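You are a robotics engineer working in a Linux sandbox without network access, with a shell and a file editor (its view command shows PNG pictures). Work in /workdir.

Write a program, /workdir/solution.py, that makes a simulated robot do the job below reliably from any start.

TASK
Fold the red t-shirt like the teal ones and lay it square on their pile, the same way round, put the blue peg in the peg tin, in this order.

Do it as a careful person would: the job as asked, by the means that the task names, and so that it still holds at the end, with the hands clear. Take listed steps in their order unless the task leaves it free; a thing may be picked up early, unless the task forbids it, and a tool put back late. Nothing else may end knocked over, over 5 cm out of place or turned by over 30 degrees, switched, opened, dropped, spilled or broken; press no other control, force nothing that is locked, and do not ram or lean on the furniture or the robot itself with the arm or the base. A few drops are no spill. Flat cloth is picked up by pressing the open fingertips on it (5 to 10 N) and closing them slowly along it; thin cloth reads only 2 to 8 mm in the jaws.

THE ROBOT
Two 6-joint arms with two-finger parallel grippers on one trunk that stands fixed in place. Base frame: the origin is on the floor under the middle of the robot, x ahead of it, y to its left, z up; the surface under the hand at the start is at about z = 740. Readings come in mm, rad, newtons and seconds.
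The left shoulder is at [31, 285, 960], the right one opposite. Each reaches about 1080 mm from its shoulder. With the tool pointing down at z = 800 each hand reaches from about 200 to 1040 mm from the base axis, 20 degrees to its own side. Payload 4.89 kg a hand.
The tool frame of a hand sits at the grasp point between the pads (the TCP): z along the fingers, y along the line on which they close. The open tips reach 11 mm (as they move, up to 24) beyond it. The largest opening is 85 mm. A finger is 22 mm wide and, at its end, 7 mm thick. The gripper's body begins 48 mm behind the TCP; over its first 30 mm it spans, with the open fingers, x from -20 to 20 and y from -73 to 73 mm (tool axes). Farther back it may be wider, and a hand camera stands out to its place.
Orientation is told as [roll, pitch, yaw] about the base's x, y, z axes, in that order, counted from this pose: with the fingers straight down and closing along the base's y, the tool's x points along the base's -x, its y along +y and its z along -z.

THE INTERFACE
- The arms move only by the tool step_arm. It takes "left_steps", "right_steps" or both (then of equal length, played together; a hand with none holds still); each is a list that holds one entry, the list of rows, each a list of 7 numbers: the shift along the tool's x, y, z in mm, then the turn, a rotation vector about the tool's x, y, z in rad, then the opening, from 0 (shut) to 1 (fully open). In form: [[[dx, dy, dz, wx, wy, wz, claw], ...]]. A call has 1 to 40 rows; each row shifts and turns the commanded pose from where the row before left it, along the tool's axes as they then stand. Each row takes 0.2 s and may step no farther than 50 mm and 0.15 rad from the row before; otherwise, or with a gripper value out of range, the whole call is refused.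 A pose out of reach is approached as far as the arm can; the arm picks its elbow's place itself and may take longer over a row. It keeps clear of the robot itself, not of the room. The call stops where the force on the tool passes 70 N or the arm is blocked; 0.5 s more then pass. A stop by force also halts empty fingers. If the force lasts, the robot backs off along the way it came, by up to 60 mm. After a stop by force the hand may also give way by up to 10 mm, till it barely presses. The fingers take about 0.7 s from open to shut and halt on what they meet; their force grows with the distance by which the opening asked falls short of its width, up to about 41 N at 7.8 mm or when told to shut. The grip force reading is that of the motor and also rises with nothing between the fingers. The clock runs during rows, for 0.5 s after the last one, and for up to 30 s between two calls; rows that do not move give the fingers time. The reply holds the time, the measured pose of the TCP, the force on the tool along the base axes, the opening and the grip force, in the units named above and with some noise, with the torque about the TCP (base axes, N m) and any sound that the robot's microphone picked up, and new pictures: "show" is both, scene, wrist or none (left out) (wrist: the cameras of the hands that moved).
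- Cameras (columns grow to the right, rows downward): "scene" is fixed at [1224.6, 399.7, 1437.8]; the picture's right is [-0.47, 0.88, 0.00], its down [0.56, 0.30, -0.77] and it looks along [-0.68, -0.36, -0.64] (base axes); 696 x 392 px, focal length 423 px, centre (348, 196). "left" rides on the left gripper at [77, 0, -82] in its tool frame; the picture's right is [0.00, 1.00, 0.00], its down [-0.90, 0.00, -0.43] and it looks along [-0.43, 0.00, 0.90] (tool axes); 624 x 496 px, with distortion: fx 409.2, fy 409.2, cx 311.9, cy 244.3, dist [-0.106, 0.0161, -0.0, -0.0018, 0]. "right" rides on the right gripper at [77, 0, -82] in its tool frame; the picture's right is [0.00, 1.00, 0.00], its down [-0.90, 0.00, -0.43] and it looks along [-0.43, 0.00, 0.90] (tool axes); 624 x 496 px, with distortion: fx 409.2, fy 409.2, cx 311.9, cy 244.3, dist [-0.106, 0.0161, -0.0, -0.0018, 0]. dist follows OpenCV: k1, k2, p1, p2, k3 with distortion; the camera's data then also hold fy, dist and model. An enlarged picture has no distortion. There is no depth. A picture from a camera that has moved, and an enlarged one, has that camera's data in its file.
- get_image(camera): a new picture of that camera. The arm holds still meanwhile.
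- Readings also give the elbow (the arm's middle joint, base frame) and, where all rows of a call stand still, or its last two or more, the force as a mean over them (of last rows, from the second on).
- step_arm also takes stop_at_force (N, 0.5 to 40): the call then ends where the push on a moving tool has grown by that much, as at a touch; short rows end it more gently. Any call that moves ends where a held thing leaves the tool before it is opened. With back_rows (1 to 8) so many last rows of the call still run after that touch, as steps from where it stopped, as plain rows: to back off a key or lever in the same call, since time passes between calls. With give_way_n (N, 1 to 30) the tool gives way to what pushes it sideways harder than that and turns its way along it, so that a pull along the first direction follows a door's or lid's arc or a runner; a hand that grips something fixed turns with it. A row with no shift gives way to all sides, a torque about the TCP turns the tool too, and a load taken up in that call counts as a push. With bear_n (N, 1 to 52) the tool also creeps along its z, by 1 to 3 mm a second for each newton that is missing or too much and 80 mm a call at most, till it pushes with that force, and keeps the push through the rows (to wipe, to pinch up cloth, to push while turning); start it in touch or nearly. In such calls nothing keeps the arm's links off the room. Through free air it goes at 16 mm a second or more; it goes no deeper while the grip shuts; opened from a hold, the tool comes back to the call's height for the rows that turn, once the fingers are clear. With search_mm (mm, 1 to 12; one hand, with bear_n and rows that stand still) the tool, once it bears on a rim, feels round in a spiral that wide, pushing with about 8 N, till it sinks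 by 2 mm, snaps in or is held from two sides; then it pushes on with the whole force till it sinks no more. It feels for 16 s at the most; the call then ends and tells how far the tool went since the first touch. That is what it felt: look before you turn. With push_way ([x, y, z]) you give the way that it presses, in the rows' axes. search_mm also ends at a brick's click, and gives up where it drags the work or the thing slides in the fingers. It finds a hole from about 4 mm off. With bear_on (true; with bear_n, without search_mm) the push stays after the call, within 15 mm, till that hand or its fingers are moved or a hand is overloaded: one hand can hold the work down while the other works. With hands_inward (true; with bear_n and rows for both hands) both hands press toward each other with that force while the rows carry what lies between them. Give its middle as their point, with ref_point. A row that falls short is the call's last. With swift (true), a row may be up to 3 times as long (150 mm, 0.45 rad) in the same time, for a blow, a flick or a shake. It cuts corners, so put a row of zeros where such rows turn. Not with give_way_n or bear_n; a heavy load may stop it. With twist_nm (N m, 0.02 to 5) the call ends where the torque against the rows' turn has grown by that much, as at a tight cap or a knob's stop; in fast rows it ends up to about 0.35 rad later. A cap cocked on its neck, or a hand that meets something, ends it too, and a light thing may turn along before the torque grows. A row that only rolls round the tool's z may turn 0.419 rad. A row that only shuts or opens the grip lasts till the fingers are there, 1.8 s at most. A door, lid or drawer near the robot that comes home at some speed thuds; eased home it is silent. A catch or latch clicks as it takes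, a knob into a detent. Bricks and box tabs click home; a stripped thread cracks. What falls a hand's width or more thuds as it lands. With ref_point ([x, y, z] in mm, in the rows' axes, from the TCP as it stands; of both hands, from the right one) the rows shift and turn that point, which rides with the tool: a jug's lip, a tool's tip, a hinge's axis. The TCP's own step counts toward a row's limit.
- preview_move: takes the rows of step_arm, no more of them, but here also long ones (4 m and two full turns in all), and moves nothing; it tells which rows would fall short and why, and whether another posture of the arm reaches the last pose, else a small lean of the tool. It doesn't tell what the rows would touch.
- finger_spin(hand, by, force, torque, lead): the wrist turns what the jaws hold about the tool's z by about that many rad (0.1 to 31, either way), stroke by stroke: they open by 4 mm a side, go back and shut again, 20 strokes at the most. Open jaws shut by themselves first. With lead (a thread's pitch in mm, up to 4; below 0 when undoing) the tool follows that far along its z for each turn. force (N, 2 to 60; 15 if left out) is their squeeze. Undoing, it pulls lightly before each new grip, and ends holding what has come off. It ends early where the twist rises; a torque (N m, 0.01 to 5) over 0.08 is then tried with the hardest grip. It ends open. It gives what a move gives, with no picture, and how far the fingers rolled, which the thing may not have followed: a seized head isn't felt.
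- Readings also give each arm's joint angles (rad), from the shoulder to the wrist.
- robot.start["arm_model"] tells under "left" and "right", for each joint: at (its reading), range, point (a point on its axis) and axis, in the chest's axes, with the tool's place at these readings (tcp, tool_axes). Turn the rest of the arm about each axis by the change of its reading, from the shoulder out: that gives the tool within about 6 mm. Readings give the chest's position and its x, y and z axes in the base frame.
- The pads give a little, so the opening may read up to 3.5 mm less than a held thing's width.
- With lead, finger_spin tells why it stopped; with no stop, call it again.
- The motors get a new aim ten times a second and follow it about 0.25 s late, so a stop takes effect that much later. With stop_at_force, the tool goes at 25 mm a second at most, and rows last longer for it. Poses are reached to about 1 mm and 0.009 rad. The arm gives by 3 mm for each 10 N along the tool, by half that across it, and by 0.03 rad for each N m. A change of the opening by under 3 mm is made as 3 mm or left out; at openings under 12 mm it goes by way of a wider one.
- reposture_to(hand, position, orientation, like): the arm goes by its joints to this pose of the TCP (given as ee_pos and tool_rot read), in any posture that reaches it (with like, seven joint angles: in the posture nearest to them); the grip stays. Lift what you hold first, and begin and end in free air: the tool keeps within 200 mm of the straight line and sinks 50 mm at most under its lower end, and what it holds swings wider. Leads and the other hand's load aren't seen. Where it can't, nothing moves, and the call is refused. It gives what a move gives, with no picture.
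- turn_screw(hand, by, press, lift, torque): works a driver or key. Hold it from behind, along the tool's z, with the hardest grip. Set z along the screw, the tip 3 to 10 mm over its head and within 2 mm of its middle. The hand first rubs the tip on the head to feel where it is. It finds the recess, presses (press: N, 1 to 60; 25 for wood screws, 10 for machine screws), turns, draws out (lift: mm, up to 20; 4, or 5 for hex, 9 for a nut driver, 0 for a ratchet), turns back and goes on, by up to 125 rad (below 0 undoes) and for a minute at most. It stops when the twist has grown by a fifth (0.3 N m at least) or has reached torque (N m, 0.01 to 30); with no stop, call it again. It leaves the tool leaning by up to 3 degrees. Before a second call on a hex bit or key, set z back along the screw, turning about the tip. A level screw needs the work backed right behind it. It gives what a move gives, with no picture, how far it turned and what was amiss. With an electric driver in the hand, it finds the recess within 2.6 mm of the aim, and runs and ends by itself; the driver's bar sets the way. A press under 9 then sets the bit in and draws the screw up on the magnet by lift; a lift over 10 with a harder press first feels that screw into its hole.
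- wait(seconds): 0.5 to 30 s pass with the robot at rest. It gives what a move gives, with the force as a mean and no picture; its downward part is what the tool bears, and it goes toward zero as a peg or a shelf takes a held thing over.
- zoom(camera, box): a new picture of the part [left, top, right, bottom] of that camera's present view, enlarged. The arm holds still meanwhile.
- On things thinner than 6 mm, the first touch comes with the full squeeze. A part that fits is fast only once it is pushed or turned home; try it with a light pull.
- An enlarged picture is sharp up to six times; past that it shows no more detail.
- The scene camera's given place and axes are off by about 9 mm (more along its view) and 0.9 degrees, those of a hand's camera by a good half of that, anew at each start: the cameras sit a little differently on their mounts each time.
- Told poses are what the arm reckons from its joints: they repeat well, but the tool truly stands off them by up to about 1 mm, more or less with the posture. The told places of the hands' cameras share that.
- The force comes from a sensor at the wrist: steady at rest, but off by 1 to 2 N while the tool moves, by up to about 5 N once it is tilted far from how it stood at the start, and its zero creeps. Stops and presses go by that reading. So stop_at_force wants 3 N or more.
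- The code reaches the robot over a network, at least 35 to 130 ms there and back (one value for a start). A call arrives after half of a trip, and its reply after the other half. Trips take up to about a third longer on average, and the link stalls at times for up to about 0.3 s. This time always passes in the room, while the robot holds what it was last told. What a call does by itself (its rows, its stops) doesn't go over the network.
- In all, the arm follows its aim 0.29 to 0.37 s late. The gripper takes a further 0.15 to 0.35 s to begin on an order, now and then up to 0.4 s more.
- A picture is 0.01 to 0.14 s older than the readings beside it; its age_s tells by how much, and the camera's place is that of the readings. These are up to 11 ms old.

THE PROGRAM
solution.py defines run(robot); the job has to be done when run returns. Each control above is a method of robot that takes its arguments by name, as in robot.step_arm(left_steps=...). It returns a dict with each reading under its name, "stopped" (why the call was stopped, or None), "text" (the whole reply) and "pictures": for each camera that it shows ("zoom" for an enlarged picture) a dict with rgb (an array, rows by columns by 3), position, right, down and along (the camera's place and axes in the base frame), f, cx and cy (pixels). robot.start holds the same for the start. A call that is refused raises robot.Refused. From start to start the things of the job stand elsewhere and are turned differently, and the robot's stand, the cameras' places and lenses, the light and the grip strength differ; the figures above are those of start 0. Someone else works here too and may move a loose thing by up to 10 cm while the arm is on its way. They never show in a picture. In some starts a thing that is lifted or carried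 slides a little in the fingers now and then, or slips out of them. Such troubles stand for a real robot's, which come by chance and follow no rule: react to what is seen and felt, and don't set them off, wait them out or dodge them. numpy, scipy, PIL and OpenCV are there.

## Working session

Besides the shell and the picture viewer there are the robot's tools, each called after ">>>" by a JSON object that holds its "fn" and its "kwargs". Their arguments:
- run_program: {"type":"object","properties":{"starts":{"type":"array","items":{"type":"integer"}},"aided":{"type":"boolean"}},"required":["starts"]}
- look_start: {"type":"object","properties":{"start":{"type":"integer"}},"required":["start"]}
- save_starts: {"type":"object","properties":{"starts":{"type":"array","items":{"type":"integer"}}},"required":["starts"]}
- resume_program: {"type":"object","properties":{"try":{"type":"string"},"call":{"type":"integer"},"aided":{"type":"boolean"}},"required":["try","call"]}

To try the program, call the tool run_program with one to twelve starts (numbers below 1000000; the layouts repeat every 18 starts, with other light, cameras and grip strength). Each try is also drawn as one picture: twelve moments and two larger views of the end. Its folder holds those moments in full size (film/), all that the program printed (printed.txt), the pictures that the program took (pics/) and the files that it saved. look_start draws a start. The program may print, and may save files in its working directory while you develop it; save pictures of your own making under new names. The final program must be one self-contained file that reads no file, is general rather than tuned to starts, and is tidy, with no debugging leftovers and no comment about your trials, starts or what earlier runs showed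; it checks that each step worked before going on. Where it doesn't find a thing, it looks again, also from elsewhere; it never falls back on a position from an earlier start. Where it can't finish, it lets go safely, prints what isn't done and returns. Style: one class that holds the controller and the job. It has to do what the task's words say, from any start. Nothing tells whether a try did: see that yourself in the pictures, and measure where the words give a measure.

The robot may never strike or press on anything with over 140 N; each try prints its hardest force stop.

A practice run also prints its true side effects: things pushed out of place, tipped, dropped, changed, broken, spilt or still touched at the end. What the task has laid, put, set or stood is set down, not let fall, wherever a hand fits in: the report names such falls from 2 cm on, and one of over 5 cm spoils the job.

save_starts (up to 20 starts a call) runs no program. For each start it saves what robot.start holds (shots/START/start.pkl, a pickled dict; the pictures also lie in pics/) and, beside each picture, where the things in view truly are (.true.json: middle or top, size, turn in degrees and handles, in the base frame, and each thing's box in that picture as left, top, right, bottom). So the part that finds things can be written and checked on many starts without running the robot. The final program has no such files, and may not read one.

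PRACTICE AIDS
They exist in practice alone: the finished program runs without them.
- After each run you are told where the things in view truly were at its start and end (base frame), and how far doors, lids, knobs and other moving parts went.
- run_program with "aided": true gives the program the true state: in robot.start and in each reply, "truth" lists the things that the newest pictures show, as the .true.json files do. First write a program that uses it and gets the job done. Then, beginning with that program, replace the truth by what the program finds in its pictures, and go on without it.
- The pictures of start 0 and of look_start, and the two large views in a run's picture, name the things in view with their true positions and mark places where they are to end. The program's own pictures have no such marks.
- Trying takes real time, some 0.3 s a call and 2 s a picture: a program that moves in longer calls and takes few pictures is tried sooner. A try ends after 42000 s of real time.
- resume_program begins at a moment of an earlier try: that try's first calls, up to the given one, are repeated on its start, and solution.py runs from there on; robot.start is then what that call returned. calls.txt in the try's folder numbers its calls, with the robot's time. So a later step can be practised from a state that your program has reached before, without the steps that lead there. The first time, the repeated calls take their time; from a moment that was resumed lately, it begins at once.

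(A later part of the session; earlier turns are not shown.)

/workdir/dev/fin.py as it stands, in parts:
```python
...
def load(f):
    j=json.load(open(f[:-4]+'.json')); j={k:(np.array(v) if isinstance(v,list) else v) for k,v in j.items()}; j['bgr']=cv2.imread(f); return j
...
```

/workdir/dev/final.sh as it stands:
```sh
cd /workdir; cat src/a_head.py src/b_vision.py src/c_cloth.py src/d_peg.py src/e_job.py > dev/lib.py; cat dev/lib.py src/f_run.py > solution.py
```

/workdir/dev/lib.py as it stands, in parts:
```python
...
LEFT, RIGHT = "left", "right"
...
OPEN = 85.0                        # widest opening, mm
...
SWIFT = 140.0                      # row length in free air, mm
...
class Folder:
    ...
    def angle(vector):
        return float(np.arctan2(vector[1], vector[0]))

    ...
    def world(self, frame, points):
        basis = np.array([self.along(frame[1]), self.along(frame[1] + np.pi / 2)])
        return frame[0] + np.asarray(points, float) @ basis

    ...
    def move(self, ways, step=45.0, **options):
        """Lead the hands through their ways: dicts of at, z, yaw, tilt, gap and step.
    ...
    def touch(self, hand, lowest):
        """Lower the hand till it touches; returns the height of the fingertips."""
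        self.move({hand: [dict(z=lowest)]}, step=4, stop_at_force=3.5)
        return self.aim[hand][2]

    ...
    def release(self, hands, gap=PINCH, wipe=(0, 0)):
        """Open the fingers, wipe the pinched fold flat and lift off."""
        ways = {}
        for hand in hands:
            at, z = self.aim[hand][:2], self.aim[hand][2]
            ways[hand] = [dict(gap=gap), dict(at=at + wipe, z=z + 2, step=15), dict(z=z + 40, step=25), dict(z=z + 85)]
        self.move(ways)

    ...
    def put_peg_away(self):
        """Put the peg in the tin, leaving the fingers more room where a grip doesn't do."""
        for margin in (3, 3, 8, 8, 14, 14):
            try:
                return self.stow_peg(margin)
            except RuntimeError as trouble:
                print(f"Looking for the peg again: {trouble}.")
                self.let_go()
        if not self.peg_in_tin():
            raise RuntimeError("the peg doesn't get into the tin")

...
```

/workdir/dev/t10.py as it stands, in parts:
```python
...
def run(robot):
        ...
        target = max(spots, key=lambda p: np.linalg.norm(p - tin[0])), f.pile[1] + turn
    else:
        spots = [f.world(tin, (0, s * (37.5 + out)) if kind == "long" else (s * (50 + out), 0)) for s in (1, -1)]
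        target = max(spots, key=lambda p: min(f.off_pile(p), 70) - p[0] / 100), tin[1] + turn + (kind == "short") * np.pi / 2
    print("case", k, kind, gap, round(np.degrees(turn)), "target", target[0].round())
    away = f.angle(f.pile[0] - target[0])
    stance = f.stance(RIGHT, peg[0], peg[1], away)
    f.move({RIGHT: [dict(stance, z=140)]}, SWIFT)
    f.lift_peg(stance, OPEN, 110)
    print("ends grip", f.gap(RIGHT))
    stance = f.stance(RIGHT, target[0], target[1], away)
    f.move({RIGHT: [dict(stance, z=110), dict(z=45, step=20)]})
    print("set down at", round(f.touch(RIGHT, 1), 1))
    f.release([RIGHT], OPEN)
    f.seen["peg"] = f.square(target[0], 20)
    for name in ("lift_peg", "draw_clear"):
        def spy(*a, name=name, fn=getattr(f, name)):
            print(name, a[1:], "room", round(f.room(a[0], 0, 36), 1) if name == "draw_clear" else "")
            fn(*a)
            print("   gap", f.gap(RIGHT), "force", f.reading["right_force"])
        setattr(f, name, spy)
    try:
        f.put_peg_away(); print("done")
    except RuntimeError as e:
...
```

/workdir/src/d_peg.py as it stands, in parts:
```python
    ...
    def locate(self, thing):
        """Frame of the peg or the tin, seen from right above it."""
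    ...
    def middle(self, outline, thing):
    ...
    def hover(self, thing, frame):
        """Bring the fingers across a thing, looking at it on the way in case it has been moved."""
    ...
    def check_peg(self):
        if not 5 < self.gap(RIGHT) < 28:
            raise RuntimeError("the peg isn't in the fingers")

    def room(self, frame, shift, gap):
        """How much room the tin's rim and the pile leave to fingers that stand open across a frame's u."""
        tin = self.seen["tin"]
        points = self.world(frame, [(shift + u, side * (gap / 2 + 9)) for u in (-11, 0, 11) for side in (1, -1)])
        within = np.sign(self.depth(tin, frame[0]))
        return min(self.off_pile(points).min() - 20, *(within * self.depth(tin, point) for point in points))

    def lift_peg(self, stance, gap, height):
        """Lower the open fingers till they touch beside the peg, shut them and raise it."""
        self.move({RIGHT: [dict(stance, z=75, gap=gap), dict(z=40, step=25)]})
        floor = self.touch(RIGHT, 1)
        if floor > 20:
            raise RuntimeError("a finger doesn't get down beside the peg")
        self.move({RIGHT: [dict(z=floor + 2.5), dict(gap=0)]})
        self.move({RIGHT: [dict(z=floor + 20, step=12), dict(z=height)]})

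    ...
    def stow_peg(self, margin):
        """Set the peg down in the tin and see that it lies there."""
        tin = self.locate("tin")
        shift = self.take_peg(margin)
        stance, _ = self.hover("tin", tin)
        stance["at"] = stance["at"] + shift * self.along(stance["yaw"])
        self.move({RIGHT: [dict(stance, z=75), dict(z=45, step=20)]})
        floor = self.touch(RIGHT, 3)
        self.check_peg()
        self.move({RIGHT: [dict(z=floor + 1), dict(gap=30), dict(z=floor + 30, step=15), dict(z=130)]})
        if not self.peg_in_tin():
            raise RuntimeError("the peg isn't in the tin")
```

View /workdir/v/chk.png

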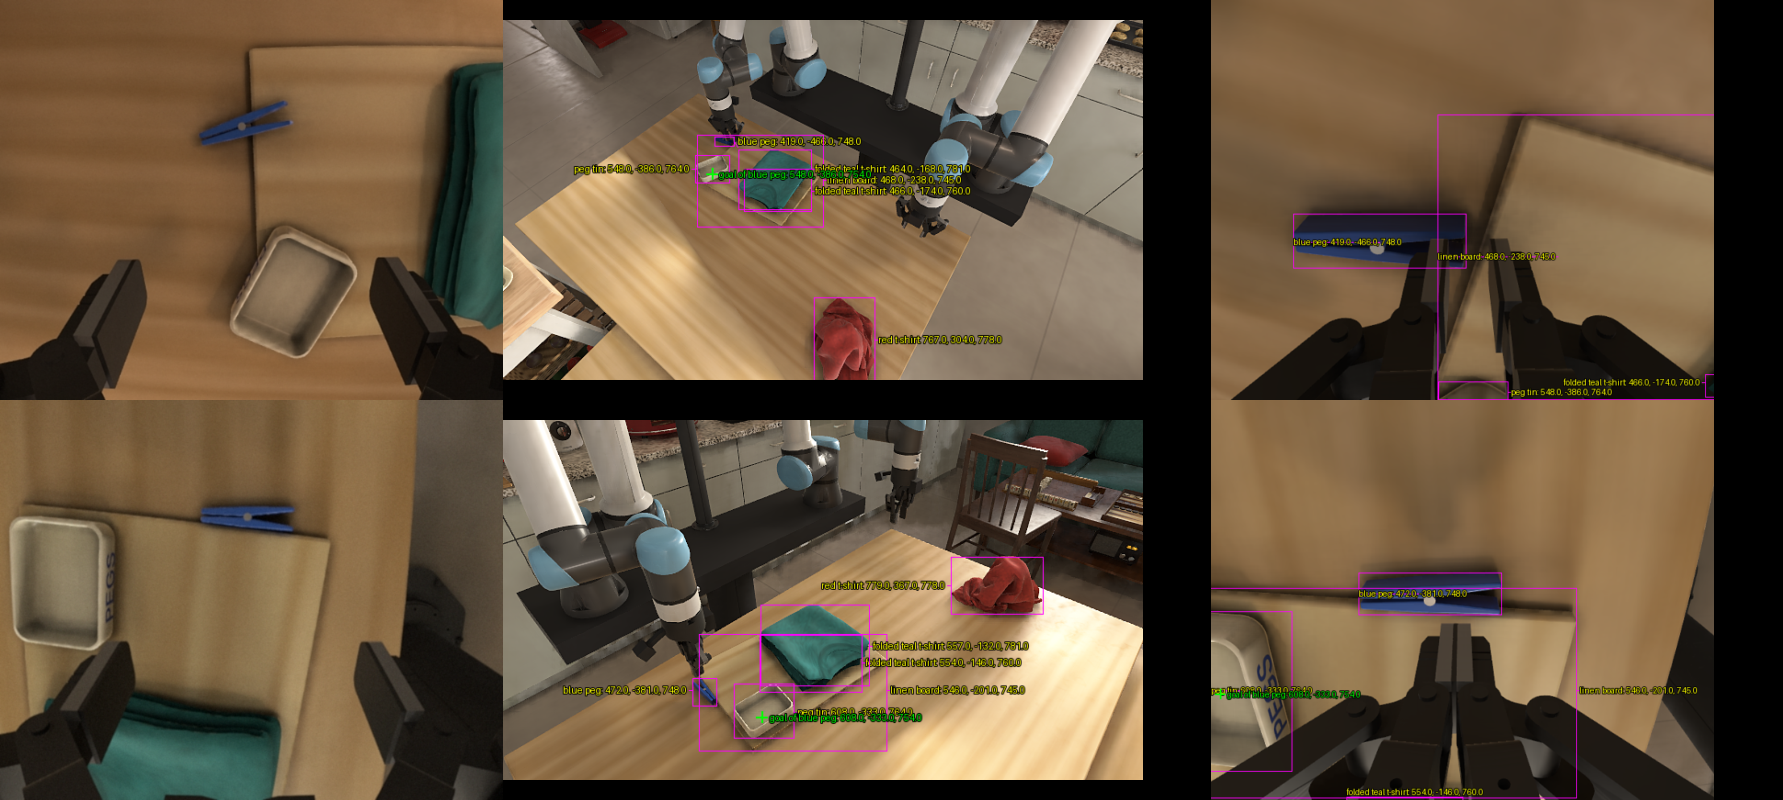

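```bash
cd /workdir; python - <<'E'
p='src/d_peg.py'; s=open(p).read()
old=s[s.index("    def lift_peg(self"):s.index("        stance, _ = self.hover(\"tin\", tin)")]
new='''    def shut_on_peg(self, stance, gap, shut):
        """Lower the open fingers till they touch beside the peg and shut them; returns the height of that touch."""
        self.move({RIGHT: [dict(stance, z=75, gap=gap), dict(z=40, step=25)]})
        floor = self.touch(RIGHT, 1)
        if floor > 20:
            raise RuntimeError("a finger doesn't get down beside the peg")
        self.move({RIGHT: [dict(z=floor + 2.5), dict(gap=shut)]})
        return floor

    def draw_clear(self, frame):
        """Take the peg by its ends and set it down aside, away from what it lies against."""
        aside = max((self.world((0, frame[1]), (0, side)) for side in (1, -1)),
                    key=lambda way: self.room((frame[0] + 30 * way, frame[1]), 0, 36))
        stance = self.stance(RIGHT, frame[0] + 5 * aside, frame[1], self.angle(-aside))
        self.move({RIGHT: [stance]}, SWIFT)
        try:
            floor = self.shut_on_peg(stance, OPEN, 66)
            self.move({RIGHT: [dict(z=floor + 15), dict(at=stance["at"] + 30 * aside)]}, 12)
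            self.touch(RIGHT, 1)
        finally:
            self.release([RIGHT], OPEN)

    def take_peg(self, margin, prefer):
        """Grip the peg across its length where the fingers have room; returns the grip's shift from its middle."""
        shifts = sorted((0, 10, -10, 18, -18), key=lambda shift: abs(shift - prefer))
        for _ in range(3):
            stance, seen = self.hover("peg", self.locate("peg"))
            if not seen:
                raise RuntimeError("the peg is no longer where it was seen")
            frame = stance["at"], stance["yaw"]
            for gap, shift in itertools.product((36, 27), shifts):
                if self.room(frame, shift, gap) > margin:
                    floor = self.shut_on_peg(dict(stance, at=self.world(frame, (shift, 0))), gap, 0)
                    self.move({RIGHT: [dict(z=floor + 20, step=12), dict(z=120)]})
                    self.check_peg()
                    return shift
            self.draw_clear(frame)
        raise RuntimeError("the fingers have no room beside the peg")

    def stow_peg(self, margin, prefer):
        """Set the peg down in the tin and see that it lies there."""
        tin = self.locate("tin")
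        shift = self.take_peg(margin, prefer)
'''
s=s.replace(old,new); open(p,'w').write(s)
p='src/e_job.py'; s=open(p).read()
s=s.replace('''"""Put the peg in the tin, leaving the fingers more room where a grip doesn't do."""
        for margin in (3, 3, 8, 8, 14, 14):
            try:
                return self.stow_peg(margin)''','''"""Put the peg in the tin, with more room for the fingers or another grip where one doesn't do."""
        for margin, shift in ((3, 0), (3, 0), (8, 0), (8, 18), (8, -18), (14, 0)):
            try:
                return self.stow_peg(margin, shift)''')
open(p,'w').write(s)

import sys; sys.path.insert(0,'dev'); import fin
t=open('dev/t10.py').read()
head='''

PILES = %r
CASES = {0: ("long", 3, 0), 2: ("long", 7, 0), 6: ("pile", 12, 0), 7: ("pile", 28, 0), 8: ("long", 4, 0), 9: ("long", 10, -12),
         10: ("pile", 20, 0), 11: ("long", 4, 5), 13: ("short", 3, 0), 14: ("long", 6, 0), 16: ("long", 3, -8), 17: ("pile", 15, 20)}
''' % {k:[round(v[0]),round(v[1])] for k,v in fin.PILE.items() if k in (0,2,6,7,8,9,10,11,13,14,16,17)}
body=t[t.index("\n\ndef run"):]
a=body.index("    f.lift_peg(stance, OPEN, 110)"); b=body.index("    f.seen[\"peg\"]")
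body=body[:a]+'''    try:
        floor = f.shut_on_peg(stance, OPEN, 66)
        f.move({RIGHT: [dict(z=floor + 15)]}, 12)
        print("ends grip", f.gap(RIGHT), "floor", round(floor, 1))
        if f.gap(RIGHT) < 69:
            raise RuntimeError("ends grip empty")
        stance = f.stance(RIGHT, target[0], target[1], away)
        f.move({RIGHT: [dict(z=110), dict(stance, z=110), dict(z=45, step=20)]})
        print("set down at", round(f.touch(RIGHT, 1), 1))
    except RuntimeError as e:
        print("SETUP", e)
    f.release([RIGHT], OPEN)
'''+body[b:].replace('"lift_peg"','"shut_on_peg"').replace("            fn(*a)\n","            r = fn(*a)\n").replace('''f.reading["right_force"])\n''','''f.reading["right_force"])\n            return r\n''')
open('dev/t10.py','w').write(head+body)
E
cat src/a_head.py src/b_vision.py src/c_cloth.py src/d_peg.py src/e_job.py > dev/lib.py; awk 'length>120' dev/lib.py
cat dev/lib.py dev/t10.py > solution.py; python -c "import solution" && echo ok; tail -32 dev/t10.py
```

```text
ok
    else:
        spots = [f.world(tin, (0, s * (37.5 + out)) if kind == "long" else (s * (50 + out), 0)) for s in (1, -1)]
        target = max(spots, key=lambda p: min(f.off_pile(p), 70) - p[0] / 100), tin[1] + turn + (kind == "short") * np.pi / 2
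    print("case", k, kind, gap, round(np.degrees(turn)), "target", target[0].round())
    away = f.angle(f.pile[0] - target[0])
    stance = f.stance(RIGHT, peg[0], peg[1], away)
    f.move({RIGHT: [dict(stance, z=140)]}, SWIFT)
    try:
        floor = f.shut_on_peg(stance, OPEN, 66)
        f.move({RIGHT: [dict(z=floor + 15)]}, 12)
        print("ends grip", f.gap(RIGHT), "floor", round(floor, 1))
        if f.gap(RIGHT) < 69:
            raise RuntimeError("ends grip empty")
        stance = f.stance(RIGHT, target[0], target[1], away)
        f.move({RIGHT: [dict(z=110), dict(stance, z=110), dict(z=45, step=20)]})
        print("set down at", round(f.touch(RIGHT, 1), 1))
    except RuntimeError as e:
        print("SETUP", e)
    f.release([RIGHT], OPEN)
    f.seen["peg"] = f.square(target[0], 20)
    for name in ("shut_on_peg", "draw_clear"):
        def spy(*a, name=name, fn=getattr(f, name)):
            print(name, a[1:], "room", round(f.room(a[0], 0, 36), 1) if name == "draw_clear" else "")
            r = fn(*a)
            print("   gap", f.gap(RIGHT), "force", f.reading["right_force"])
            return r
        setattr(f, name, spy)
    try:
        f.put_peg_away(); print("done")
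    except RuntimeError as e:
        print("FAILED", e)
    f.let_go()
```

>>> {"fn": "run_program", "kwargs": {"starts": [0,2,6,7,8,9,10,11,13,14,16,17], "aided": true}}

```text
start 0: the program ran to its end; ended at 84 s after 70 calls; force stops 0; side effects: none; picture: runs/022_start0/film.png
truly, at the start (base frame, mm): red t-shirt middle [842.0, 307.0, 778.0], its own corners (two of the hem, then the upper outer ends) [[819.0, 238.0, 741.0], [829.0, 311.0, 741.0], [948.0, 328.0, 741.0], [746.0, 287.0, 741.0]], the middle of its top edge [876.0, 380.0, 747.0], 19% lying open; blue peg middle [483.0, -414.0, 758.0], turned 110.0 degrees; linen tin top [617.0, -414.0, 754.0], turned 100.0 degrees; peg tin middle [617.0, -414.0, 764.0], turned 100.0 degrees; folded teal t-shirt middle [533.0, -210.0, 781.0], turned -83.0 degrees; linen board middle [539.0, -280.0, 745.0], turned -84.0 degrees; folded teal t-shirt middle [535.0, -214.0, 760.0], turned -86.0 degrees
truly, at the end (base frame, mm): red t-shirt middle [842.0, 307.0, 778.0], its own corners (two of the hem, then the upper outer ends) [[819.0, 238.0, 741.0], [829.0, 311.0, 741.0], [948.0, 328.0, 741.0], [746.0, 287.0, 741.0]], the middle of its top edge [876.0, 380.0, 747.0], 19% lying open; blue peg middle [616.0, -414.0, 762.0], turned 100.0 degrees; linen tin top [617.0, -414.0, 754.0], turned 100.0 degrees; peg tin middle [617.0, -414.0, 764.0], turned 100.0 degrees; linen board middle [539.0, -280.0, 745.0], turned -84.0 degrees; folded teal t-shirt middle [533.0, -210.0, 781.0], turned -83.0 degrees; folded teal t-shirt middle [535.0, -214.0, 760.0], turned -86.0 degrees
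case 0 long 3 0 target [ 568. -422.]
ends grip 72.0 floor 10.8
set down at 12.2
draw_clear () room -17.3
shut_on_peg (85.0, 66) room 
   gap 66.4 force [0.0, 0.5, -0.4]
   gap 85.2 force [-0.3, 0.0, 0.0]
shut_on_peg (36, 0) room 
   gap 16.0 force [-0.8, 0.2, -0.7]
done

start 2: the program ran to its end; ended at 88 s after 66 calls; force stops 0; side effects: none; picture: runs/022_start2/film.png
truly, at the start (base frame, mm): red t-shirt middle [810.0, 512.0, 778.0], its own corners (two of the hem, then the upper outer ends) [[809.0, 439.0, 741.0], [796.0, 512.0, 741.0], [904.0, 565.0, 741.0], [725.0, 464.0, 741.0]], the middle of its top edge [820.0, 592.0, 747.0], 18% lying open; blue peg middle [429.0, -199.0, 758.0], turned -175.0 degrees; linen tin top [543.0, -253.0, 754.0], turned -18.0 degrees; folded teal t-shirt middle [562.0, -36.0, 781.0], turned -95.0 degrees; folded teal t-shirt middle [560.0, -49.0, 760.0], turned -97.0 degrees; linen board middle [554.0, -106.0, 745.0], turned -96.0 degrees; peg tin middle [543.0, -253.0, 764.0], turned -18.0 degrees
truly, at the end (base frame, mm): red t-shirt middle [810.0, 512.0, 778.0], its own corners (two of the hem, then the upper outer ends) [[809.0, 439.0, 741.0], [796.0, 512.0, 741.0], [904.0, 565.0, 741.0], [725.0, 464.0, 741.0]], the middle of its top edge [820.0, 592.0, 747.0], 18% lying open; blue peg middle [542.0, -254.0, 762.0], turned 162.0 degrees; linen tin top [542.0, -252.0, 754.0], turned -18.0 degrees; peg tin middle [542.0, -252.0, 764.0], turned -18.0 degrees; linen board middle [554.0, -106.0, 745.0], turned -96.0 degrees; folded teal t-shirt middle [562.0, -36.0, 781.0], turned -95.0 degrees; folded teal t-shirt middle [560.0, -49.0, 760.0], turned -97.0 degrees
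case 2 long 7 0 target [ 526. -303.]
ends grip 72.0 floor 10.4
set down at 8.8
draw_clear () room -13.1
shut_on_peg (85.0, 66) room 
   gap 72.0 force [-0.1, -0.8, 0.3]
   gap 85.1 force [-0.1, 0.4, 0.5]
shut_on_peg (36, 0) room 
   gap 16.0 force [0.4, -0.4, 0.4]
done

start 6: the program ran to its end; ended at 98 s after 80 calls; force stops 0; side effects: none; picture: runs/022_start6/film.png
truly, at the start (base frame, mm): red t-shirt middle [651.0, 518.0, 778.0], its own corners (two of the hem, then the upper outer ends) [[669.0, 446.0, 741.0], [639.0, 514.0, 741.0], [731.0, 591.0, 741.0], [580.0, 450.0, 741.0]], the middle of its top edge [642.0, 597.0, 747.0], 18% lying open; blue peg middle [451.0, -310.0, 748.0], turned 177.0 degrees; linen tin top [543.0, -167.0, 754.0], turned -92.0 degrees; folded teal t-shirt middle [470.0, 27.0, 781.0], turned -90.0 degrees; peg tin middle [543.0, -167.0, 764.0], turned -92.0 degrees; folded teal t-shirt middle [468.0, 18.0, 760.0], turned -93.0 degrees; linen board middle [467.0, -43.0, 745.0], turned -92.0 degrees
truly, at the end (base frame, mm): red t-shirt middle [651.0, 518.0, 778.0], its own corners (two of the hem, then the upper outer ends) [[669.0, 446.0, 741.0], [639.0, 514.0, 741.0], [731.0, 591.0, 741.0], [580.0, 450.0, 741.0]], the middle of its top edge [642.0, 597.0, 747.0], 18% lying open; blue peg middle [544.0, -167.0, 762.0], turned -92.0 degrees; linen tin top [543.0, -167.0, 754.0], turned -92.0 degrees; peg tin middle [543.0, -167.0, 764.0], turned -92.0 degrees; linen board middle [467.0, -43.0, 745.0], turned -92.0 degrees; folded teal t-shirt middle [470.0, 27.0, 781.0], turned -90.0 degrees; folded teal t-shirt middle [468.0, 18.0, 760.0], turned -93.0 degrees
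case 6 pile 12 0 target [398. -87.]
ends grip 72.0 floor 1.0
set down at 9.7
draw_clear () room -20.0
shut_on_peg (85.0, 66) room 
   gap 72.0 force [0.5, 0.0, 0.4]
   gap 85.1 force [0.5, 0.4, 0.2]
shut_on_peg (36, 0) room 
   gap 0.0 force [0.4, -0.1, 0.1]
Looking for the peg again: the peg isn't in the fingers.
shut_on_peg (36, 0) room 
   gap 16.1 force [0.4, -0.1, 0.3]
done

start 7: the program ran to its end; ended at 89 s after 66 calls; force stops 0; side effects: none; picture: runs/022_start7/film.png
truly, at the start (base frame, mm): red t-shirt middle [743.0, 320.0, 778.0], its own corners (two of the hem, then the upper outer ends) [[757.0, 248.0, 741.0], [730.0, 317.0, 741.0], [826.0, 389.0, 741.0], [669.0, 256.0, 741.0]], the middle of its top edge [738.0, 399.0, 747.0], 19% lying open; blue peg middle [372.0, -373.0, 758.0], turned -101.0 degrees; linen tin top [462.0, -441.0, 753.0], turned -103.0 degrees; peg tin middle [462.0, -443.0, 763.0], turned -103.0 degrees; folded teal t-shirt middle [428.0, -181.0, 781.0], turned -91.0 degrees; linen board middle [425.0, -251.0, 745.0], turned -92.0 degrees; folded teal t-shirt middle [427.0, -191.0, 760.0], turned -93.0 degrees
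truly, at the end (base frame, mm): red t-shirt middle [743.0, 320.0, 778.0], its own corners (two of the hem, then the upper outer ends) [[757.0, 248.0, 741.0], [730.0, 317.0, 741.0], [826.0, 389.0, 741.0], [669.0, 256.0, 741.0]], the middle of its top edge [738.0, 399.0, 747.0], 19% lying open; blue peg middle [462.0, -442.0, 761.0], turned 77.0 degrees; linen tin top [463.0, -441.0, 753.0], turned -103.0 degrees; peg tin middle [462.0, -443.0, 763.0], turned -103.0 degrees; linen board middle [425.0, -251.0, 745.0], turned -92.0 degrees; folded teal t-shirt middle [428.0, -181.0, 781.0], turned -91.0 degrees; folded teal t-shirt middle [427.0, -191.0, 760.0], turned -93.0 degrees
case 7 pile 28 0 target [ 355. -311.]
ends grip 72.0 floor 9.9
set down at 9.7
draw_clear () room -10.5
shut_on_peg (85.0, 66) room 
   gap 72.0 force [-0.4, 0.5, -0.3]
   gap 85.3 force [-0.5, 0.5, -1.0]
shut_on_peg (36, 0) room 
   gap 15.8 force [-0.7, -0.3, -0.3]
done

start 8: the program ran to its end; ended at 66 s after 59 calls; force stops 0; side effects: none; picture: runs/022_start8/film.png
truly, at the start (base frame, mm): red t-shirt middle [767.0, 304.0, 778.0], its own corners (two of the hem, then the upper outer ends) [[777.0, 231.0, 741.0], [754.0, 302.0, 741.0], [855.0, 367.0, 741.0], [689.0, 245.0, 741.0]], the middle of its top edge [768.0, 384.0, 747.0], 19% lying open; blue peg middle [411.0, -429.0, 757.0], turned 109.0 degrees; linen tin top [548.0, -386.0, 754.0], turned -25.0 degrees; peg tin middle [548.0, -386.0, 764.0], turned -25.0 degrees; folded teal t-shirt middle [464.0, -168.0, 781.0], turned -85.0 degrees; linen board middle [468.0, -238.0, 745.0], turned -86.0 degrees; folded teal t-shirt middle [466.0, -174.0, 760.0], turned -87.0 degrees
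truly, at the end (base frame, mm): red t-shirt middle [767.0, 304.0, 778.0], its own corners (two of the hem, then the upper outer ends) [[777.0, 231.0, 741.0], [754.0, 302.0, 741.0], [855.0, 367.0, 741.0], [689.0, 245.0, 741.0]], the middle of its top edge [768.0, 384.0, 747.0], 19% lying open; blue peg middle [549.0, -385.0, 762.0], turned -25.0 degrees; linen tin top [548.0, -386.0, 754.0], turned -25.0 degrees; peg tin middle [548.0, -386.0, 764.0], turned -25.0 degrees; linen board middle [468.0, -238.0, 745.0], turned -86.0 degrees; folded teal t-shirt middle [464.0, -168.0, 781.0], turned -85.0 degrees; folded teal t-shirt middle [466.0, -174.0, 760.0], turned -87.0 degrees
case 8 long 4 0 target [ 527. -431.]
ends grip 66.0 floor 10.5
SETUP ends grip empty
shut_on_peg (36, 0) room 
   gap 16.0 force [0.3, -0.4, -0.5]
done

start 9: the program ran to its end; ended at 77 s after 55 calls; force stops 0; side effects: none; picture: runs/022_start9/film.png
truly, at the start (base frame, mm): red t-shirt middle [776.0, 338.0, 778.0], its own corners (two of the hem, then the upper outer ends) [[755.0, 268.0, 741.0], [763.0, 342.0, 741.0], [881.0, 362.0, 741.0], [681.0, 316.0, 741.0]], the middle of its top edge [808.0, 412.0, 747.0], 19% lying open; blue peg middle [406.0, -308.0, 758.0], turned 151.0 degrees; linen tin top [571.0, -403.0, 754.0], turned 179.0 degrees; folded teal t-shirt middle [522.0, -155.0, 781.0], turned -92.0 degrees; folded teal t-shirt middle [520.0, -166.0, 760.0], turned -95.0 degrees; linen board middle [517.0, -225.0, 745.0], turned -93.0 degrees; peg tin middle [571.0, -403.0, 764.0], turned 179.0 degrees
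truly, at the end (base frame, mm): red t-shirt middle [776.0, 338.0, 778.0], its own corners (two of the hem, then the upper outer ends) [[755.0, 268.0, 741.0], [763.0, 342.0, 741.0], [881.0, 362.0, 741.0], [681.0, 316.0, 741.0]], the middle of its top edge [808.0, 412.0, 747.0], 19% lying open; blue peg middle [570.0, -405.0, 762.0], turned 179.0 degrees; linen tin top [571.0, -403.0, 754.0], turned 179.0 degrees; peg tin middle [571.0, -403.0, 764.0], turned 179.0 degrees; linen board middle [517.0, -225.0, 745.0], turned -93.0 degrees; folded teal t-shirt middle [522.0, -155.0, 781.0], turned -92.0 degrees; folded teal t-shirt middle [520.0, -166.0, 760.0], turned -95.0 degrees
case 9 long 10 -12 target [ 569. -467.]
ends grip 72.0 floor 10.0
set down at 1.0
shut_on_peg (27, 0) room 
   gap 15.2 force [-0.4, -0.4, 0.0]
done

start 10: the program ran to its end; ended at 89 s after 68 calls; force stops 0; side effects: none; picture: runs/022_start10/film.png
truly, at the start (base frame, mm): red t-shirt middle [779.0, 367.0, 778.0], its own corners (two of the hem, then the upper outer ends) [[787.0, 295.0, 741.0], [766.0, 366.0, 741.0], [868.0, 429.0, 741.0], [700.0, 311.0, 741.0]], the middle of its top edge [782.0, 448.0, 747.0], 18% lying open; blue peg middle [460.0, -380.0, 748.0], turned 177.0 degrees; linen tin top [608.0, -333.0, 754.0], turned -98.0 degrees; folded teal t-shirt middle [557.0, -132.0, 781.0], turned -97.0 degrees; folded teal t-shirt middle [554.0, -146.0, 760.0], turned -99.0 degrees; peg tin middle [608.0, -333.0, 764.0], turned -98.0 degrees; linen board middle [546.0, -201.0, 745.0], turned -98.0 degrees
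truly, at the end (base frame, mm): red t-shirt middle [779.0, 367.0, 778.0], its own corners (two of the hem, then the upper outer ends) [[787.0, 295.0, 741.0], [766.0, 366.0, 741.0], [868.0, 429.0, 741.0], [700.0, 311.0, 741.0]], the middle of its top edge [782.0, 448.0, 747.0], 18% lying open; blue peg middle [607.0, -334.0, 762.0], turned -98.0 degrees; linen tin top [608.0, -333.0, 754.0], turned -98.0 degrees; peg tin middle [608.0, -333.0, 764.0], turned -98.0 degrees; linen board middle [546.0, -201.0, 745.0], turned -98.0 degrees; folded teal t-shirt middle [557.0, -132.0, 781.0], turned -97.0 degrees; folded teal t-shirt middle [554.0, -146.0, 760.0], turned -99.0 degrees
case 10 pile 20 0 target [ 471. -246.]
ends grip 72.0 floor 9.7
set down at 20.9
draw_clear () room -16.5
shut_on_peg (85.0, 66) room 
   gap 72.0 force [0.7, -0.3, -0.3]
   gap 85.2 force [0.7, -0.1, 0.4]
shut_on_peg (36, 0) room 
   gap 16.1 force [0.5, -0.4, 0.9]
done

start 11: the program ran to its end; ended at 87 s after 68 calls; force stops 0; side effects: none; picture: runs/022_start11/film.png
truly, at the start (base frame, mm): red t-shirt middle [906.0, 404.0, 778.0], its own corners (two of the hem, then the upper outer ends) [[908.0, 331.0, 741.0], [892.0, 404.0, 741.0], [998.0, 460.0, 741.0], [823.0, 353.0, 741.0]], the middle of its top edge [913.0, 484.0, 747.0], 19% lying open; blue peg middle [517.0, -337.0, 758.0], turned 76.0 degrees; linen tin top [622.0, -386.0, 752.0], turned 23.0 degrees; folded teal t-shirt middle [616.0, -116.0, 781.0], turned -97.0 degrees; linen board middle [605.0, -185.0, 745.0], turned -99.0 degrees; folded teal t-shirt middle [614.0, -130.0, 760.0], turned -100.0 degrees; peg tin middle [622.0, -387.0, 762.0], turned 23.0 degrees
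truly, at the end (base frame, mm): red t-shirt middle [906.0, 404.0, 778.0], its own corners (two of the hem, then the upper outer ends) [[908.0, 331.0, 741.0], [892.0, 404.0, 741.0], [998.0, 460.0, 741.0], [823.0, 353.0, 741.0]], the middle of its top edge [913.0, 484.0, 747.0], 19% lying open; blue peg middle [621.0, -386.0, 760.0], turned -154.0 degrees; linen tin top [622.0, -387.0, 752.0], turned 24.0 degrees; peg tin middle [622.0, -388.0, 762.0], turned 24.0 degrees; linen board middle [605.0, -185.0, 745.0], turned -99.0 degrees; folded teal t-shirt middle [617.0, -116.0, 781.0], turned -97.0 degrees; folded teal t-shirt middle [614.0, -130.0, 760.0], turned -100.0 degrees
case 11 long 4 5 target [ 601. -339.]
ends grip 71.9 floor 10.8
set down at 11.0
draw_clear () room -14.7
shut_on_peg (85.0, 66) room 
   gap 71.9 force [-0.6, 0.1, -0.4]
   gap 85.2 force [-0.5, -0.1, -0.2]
shut_on_peg (36, 0) room 
   gap 16.1 force [-0.4, 0.1, -0.2]
done

start 13: the program ran to its end; ended at 90 s after 68 calls; force stops 0; side effects: none; picture: runs/022_start13/film.png
truly, at the start (base frame, mm): red t-shirt middle [757.0, 315.0, 778.0], its own corners (two of the hem, then the upper outer ends) [[786.0, 247.0, 741.0], [745.0, 309.0, 741.0], [823.0, 400.0, 741.0], [698.0, 237.0, 741.0]], the middle of its top edge [735.0, 392.0, 747.0], 19% lying open; blue peg middle [424.0, -362.0, 758.0], turned -18.0 degrees; linen tin top [555.0, -368.0, 754.0], turned -84.0 degrees; folded teal t-shirt middle [455.0, -186.0, 781.0], turned -82.0 degrees; folded teal t-shirt middle [457.0, -189.0, 760.0], turned -85.0 degrees; linen board middle [462.0, -255.0, 745.0], turned -84.0 degrees; peg tin middle [555.0, -368.0, 764.0], turned -84.0 degrees
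truly, at the end (base frame, mm): red t-shirt middle [757.0, 315.0, 778.0], its own corners (two of the hem, then the upper outer ends) [[786.0, 247.0, 741.0], [745.0, 309.0, 741.0], [823.0, 400.0, 741.0], [698.0, 237.0, 741.0]], the middle of its top edge [735.0, 392.0, 747.0], 19% lying open; blue peg middle [556.0, -367.0, 762.0], turned 97.0 degrees; linen tin top [555.0, -367.0, 754.0], turned -83.0 degrees; peg tin middle [555.0, -367.0, 764.0], turned -83.0 degrees; linen board middle [462.0, -255.0, 745.0], turned -84.0 degrees; folded teal t-shirt middle [455.0, -186.0, 781.0], turned -82.0 degrees; folded teal t-shirt middle [457.0, -189.0, 760.0], turned -85.0 degrees
case 13 short 3 0 target [ 560. -428.]
ends grip 72.2 floor 10.0
set down at 14.1
draw_clear () room -3.3
shut_on_peg (85.0, 66) room 
   gap 71.8 force [0.4, -0.1, 0.2]
   gap 85.0 force [0.1, 0.6, -0.5]
shut_on_peg (36, 0) room 
   gap 16.0 force [0.4, -0.3, 0.0]
done

start 14: the program ran to its end; ended at 90 s after 68 calls; force stops 0; side effects: none; picture: runs/022_start14/film.png
truly, at the start (base frame, mm): red t-shirt middle [766.0, 305.0, 778.0], its own corners (two of the hem, then the upper outer ends) [[739.0, 237.0, 741.0], [753.0, 310.0, 741.0], [873.0, 320.0, 741.0], [669.0, 291.0, 741.0]], the middle of its top edge [804.0, 376.0, 747.0], 19% lying open; blue peg middle [458.0, -348.0, 758.0], turned 86.0 degrees; linen tin top [611.0, -380.0, 754.0], turned -94.0 degrees; folded teal t-shirt middle [546.0, -183.0, 781.0], turned -93.0 degrees; folded teal t-shirt middle [544.0, -194.0, 760.0], turned -95.0 degrees; linen board middle [540.0, -253.0, 745.0], turned -94.0 degrees; peg tin middle [611.0, -380.0, 764.0], turned -94.0 degrees
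truly, at the end (base frame, mm): red t-shirt middle [766.0, 305.0, 778.0], its own corners (two of the hem, then the upper outer ends) [[739.0, 237.0, 741.0], [753.0, 310.0, 741.0], [873.0, 320.0, 741.0], [669.0, 291.0, 741.0]], the middle of its top edge [804.0, 376.0, 747.0], 19% lying open; blue peg middle [609.0, -380.0, 762.0], turned 86.0 degrees; linen tin top [611.0, -380.0, 754.0], turned -94.0 degrees; peg tin middle [611.0, -380.0, 764.0], turned -94.0 degrees; linen board middle [540.0, -253.0, 745.0], turned -94.0 degrees; folded teal t-shirt middle [546.0, -183.0, 781.0], turned -93.0 degrees; folded teal t-shirt middle [544.0, -194.0, 760.0], turned -95.0 degrees
case 14 long 6 0 target [ 560. -377.]
ends grip 72.0 floor 10.4
set down at 13.7
draw_clear () room -18.1
shut_on_peg (85.0, 66) room 
   gap 72.0 force [0.2, 0.1, -0.2]
   gap 85.2 force [-0.1, -0.3, -0.5]
shut_on_peg (36, 0) room 
   gap 16.0 force [0.3, -0.8, -0.4]
done

start 16: the program ran to its end; ended at 91 s after 68 calls; force stops 0; side effects: none; picture: runs/022_start16/film.png
truly, at the start (base frame, mm): red t-shirt middle [873.0, 470.0, 778.0], its own corners (two of the hem, then the upper outer ends) [[887.0, 398.0, 741.0], [860.0, 467.0, 741.0], [956.0, 539.0, 741.0], [799.0, 406.0, 741.0]], the middle of its top edge [868.0, 550.0, 747.0], 19% lying open; blue peg middle [525.0, -181.0, 758.0], turned 150.0 degrees; linen tin top [704.0, -252.0, 754.0], turned 63.0 degrees; folded teal t-shirt middle [663.0, -12.0, 781.0], turned -94.0 degrees; folded teal t-shirt middle [661.0, -25.0, 760.0], turned -97.0 degrees; linen board middle [655.0, -82.0, 745.0], turned -95.0 degrees; peg tin middle [704.0, -252.0, 764.0], turned 63.0 degrees
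truly, at the end (base frame, mm): red t-shirt middle [873.0, 470.0, 778.0], its own corners (two of the hem, then the upper outer ends) [[887.0, 398.0, 741.0], [860.0, 467.0, 741.0], [956.0, 539.0, 741.0], [799.0, 406.0, 741.0]], the middle of its top edge [868.0, 550.0, 747.0], 19% lying open; blue peg middle [699.0, -253.0, 762.0], turned -118.0 degrees; linen tin top [704.0, -252.0, 754.0], turned 63.0 degrees; peg tin middle [704.0, -252.0, 764.0], turned 63.0 degrees; linen board middle [655.0, -82.0, 745.0], turned -95.0 degrees; folded teal t-shirt middle [663.0, -12.0, 781.0], turned -94.0 degrees; folded teal t-shirt middle [661.0, -25.0, 760.0], turned -97.0 degrees
case 16 long 3 -8 target [ 655. -226.]
ends grip 72.2 floor 10.5
set down at 9.4
draw_clear () room -18.8
shut_on_peg (85.0, 66) room 
   gap 72.2 force [-0.3, 0.3, -0.7]
   gap 85.0 force [-1.1, 0.1, -0.3]
shut_on_peg (36, 0) room 
   gap 16.0 force [-0.2, 0.4, -0.1]
done

start 17: the program ran to its end; ended at 86 s after 68 calls; force stops 0; side effects: none; picture: runs/022_start17/film.png
truly, at the start (base frame, mm): red t-shirt middle [876.0, 334.0, 778.0], its own corners (two of the hem, then the upper outer ends) [[902.0, 265.0, 741.0], [864.0, 329.0, 741.0], [946.0, 416.0, 741.0], [814.0, 258.0, 741.0]], the middle of its top edge [858.0, 411.0, 747.0], 19% lying open; blue peg middle [585.0, -441.0, 753.0], turned 56.0 degrees; linen tin top [692.0, -372.0, 754.0], turned -155.0 degrees; folded teal t-shirt middle [629.0, -165.0, 781.0], turned -91.0 degrees; folded teal t-shirt middle [627.0, -176.0, 760.0], turned -94.0 degrees; linen board middle [625.0, -235.0, 745.0], turned -93.0 degrees; peg tin middle [692.0, -372.0, 764.0], turned -155.0 degrees
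truly, at the end (base frame, mm): red t-shirt middle [876.0, 334.0, 778.0], its own corners (two of the hem, then the upper outer ends) [[902.0, 265.0, 741.0], [864.0, 329.0, 741.0], [946.0, 416.0, 741.0], [814.0, 258.0, 741.0]], the middle of its top edge [858.0, 411.0, 747.0], 19% lying open; blue peg middle [692.0, -372.0, 762.0], turned 24.0 degrees; linen tin top [692.0, -372.0, 754.0], turned -155.0 degrees; peg tin middle [692.0, -372.0, 764.0], turned -155.0 degrees; linen board middle [625.0, -235.0, 745.0], turned -93.0 degrees; folded teal t-shirt middle [629.0, -165.0, 781.0], turned -91.0 degrees; folded teal t-shirt middle [628.0, -176.0, 760.0], turned -94.0 degrees
case 17 pile 15 20 target [ 555. -294.]
ends grip 72.8 floor 10.2
set down at 21.0
draw_clear () room -14.3
shut_on_peg (85.0, 66) room 
   gap 72.1 force [-0.3, 0.5, -0.2]
   gap 85.3 force [-0.3, 0.1, -0.7]
shut_on_peg (36, 0) room 
   gap 16.0 force [0.1, -0.1, -0.3]
done
```

```bash
cd /workdir; cp solution_019.py solution.py
```

```text
(no output)
```

```bash
cd /workdir; python - <<'E'
import glob,numpy as np,cv2,json
fs=sorted(glob.glob('runs/022_start6/pics/*_right.png'))[-12:]
tiles=[]
for f in fs:
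    im=cv2.resize(cv2.imread(f),(416,331),interpolation=cv2.INTER_AREA); j=json.load(open(f[:-4]+'.json'))
    cv2.putText(im,f.split('/')[-1][:3]+' '+str(np.round(j['position']).astype(int).tolist()),(4,16),0,.5,(255,255,255),1); tiles.append(im)
cv2.imwrite('v/chk.png',np.vstack([np.hstack(tiles[i:i+4]) for i in range(0,len(tiles),4)]))
E
sh dev/final.sh; cp solution.py solution_023.py; awk 'length>120' solution.py; grep -n "truth\|open(\|imwrite\|pickle\|^class \|print(" solution.py; diff solution_019.py solution.py | grep -c '^[<>]'; python dev/dry.py 6 11 2>&1 | cut -c1-150 | tail
```

```text
24:class Folder:
1194:                print(f"Looking at the shirt again: {trouble}.")
1208:                print(f"Looking for the peg again: {trouble}.")
1222:            print(f"Not done: {' and '.join(name for name, _ in parts)} ({trouble}).")
62
6 315 ['swing', 'hang_out', 'lay_by_hem', 'fold_corner', 'fold_corner', 'fold_sleeve', 'fold_sleeve', 'fold_in_half', 'lay_on_pile', 'lay_on_pile', 't
11 318 ['swing', 'hang_out', 'lay_by_hem', 'fold_corner', 'fold_corner', 'fold_sleeve', 'fold_sleeve', 'fold_in_half', 'lay_on_pile', 'lay_on_pile', '
```

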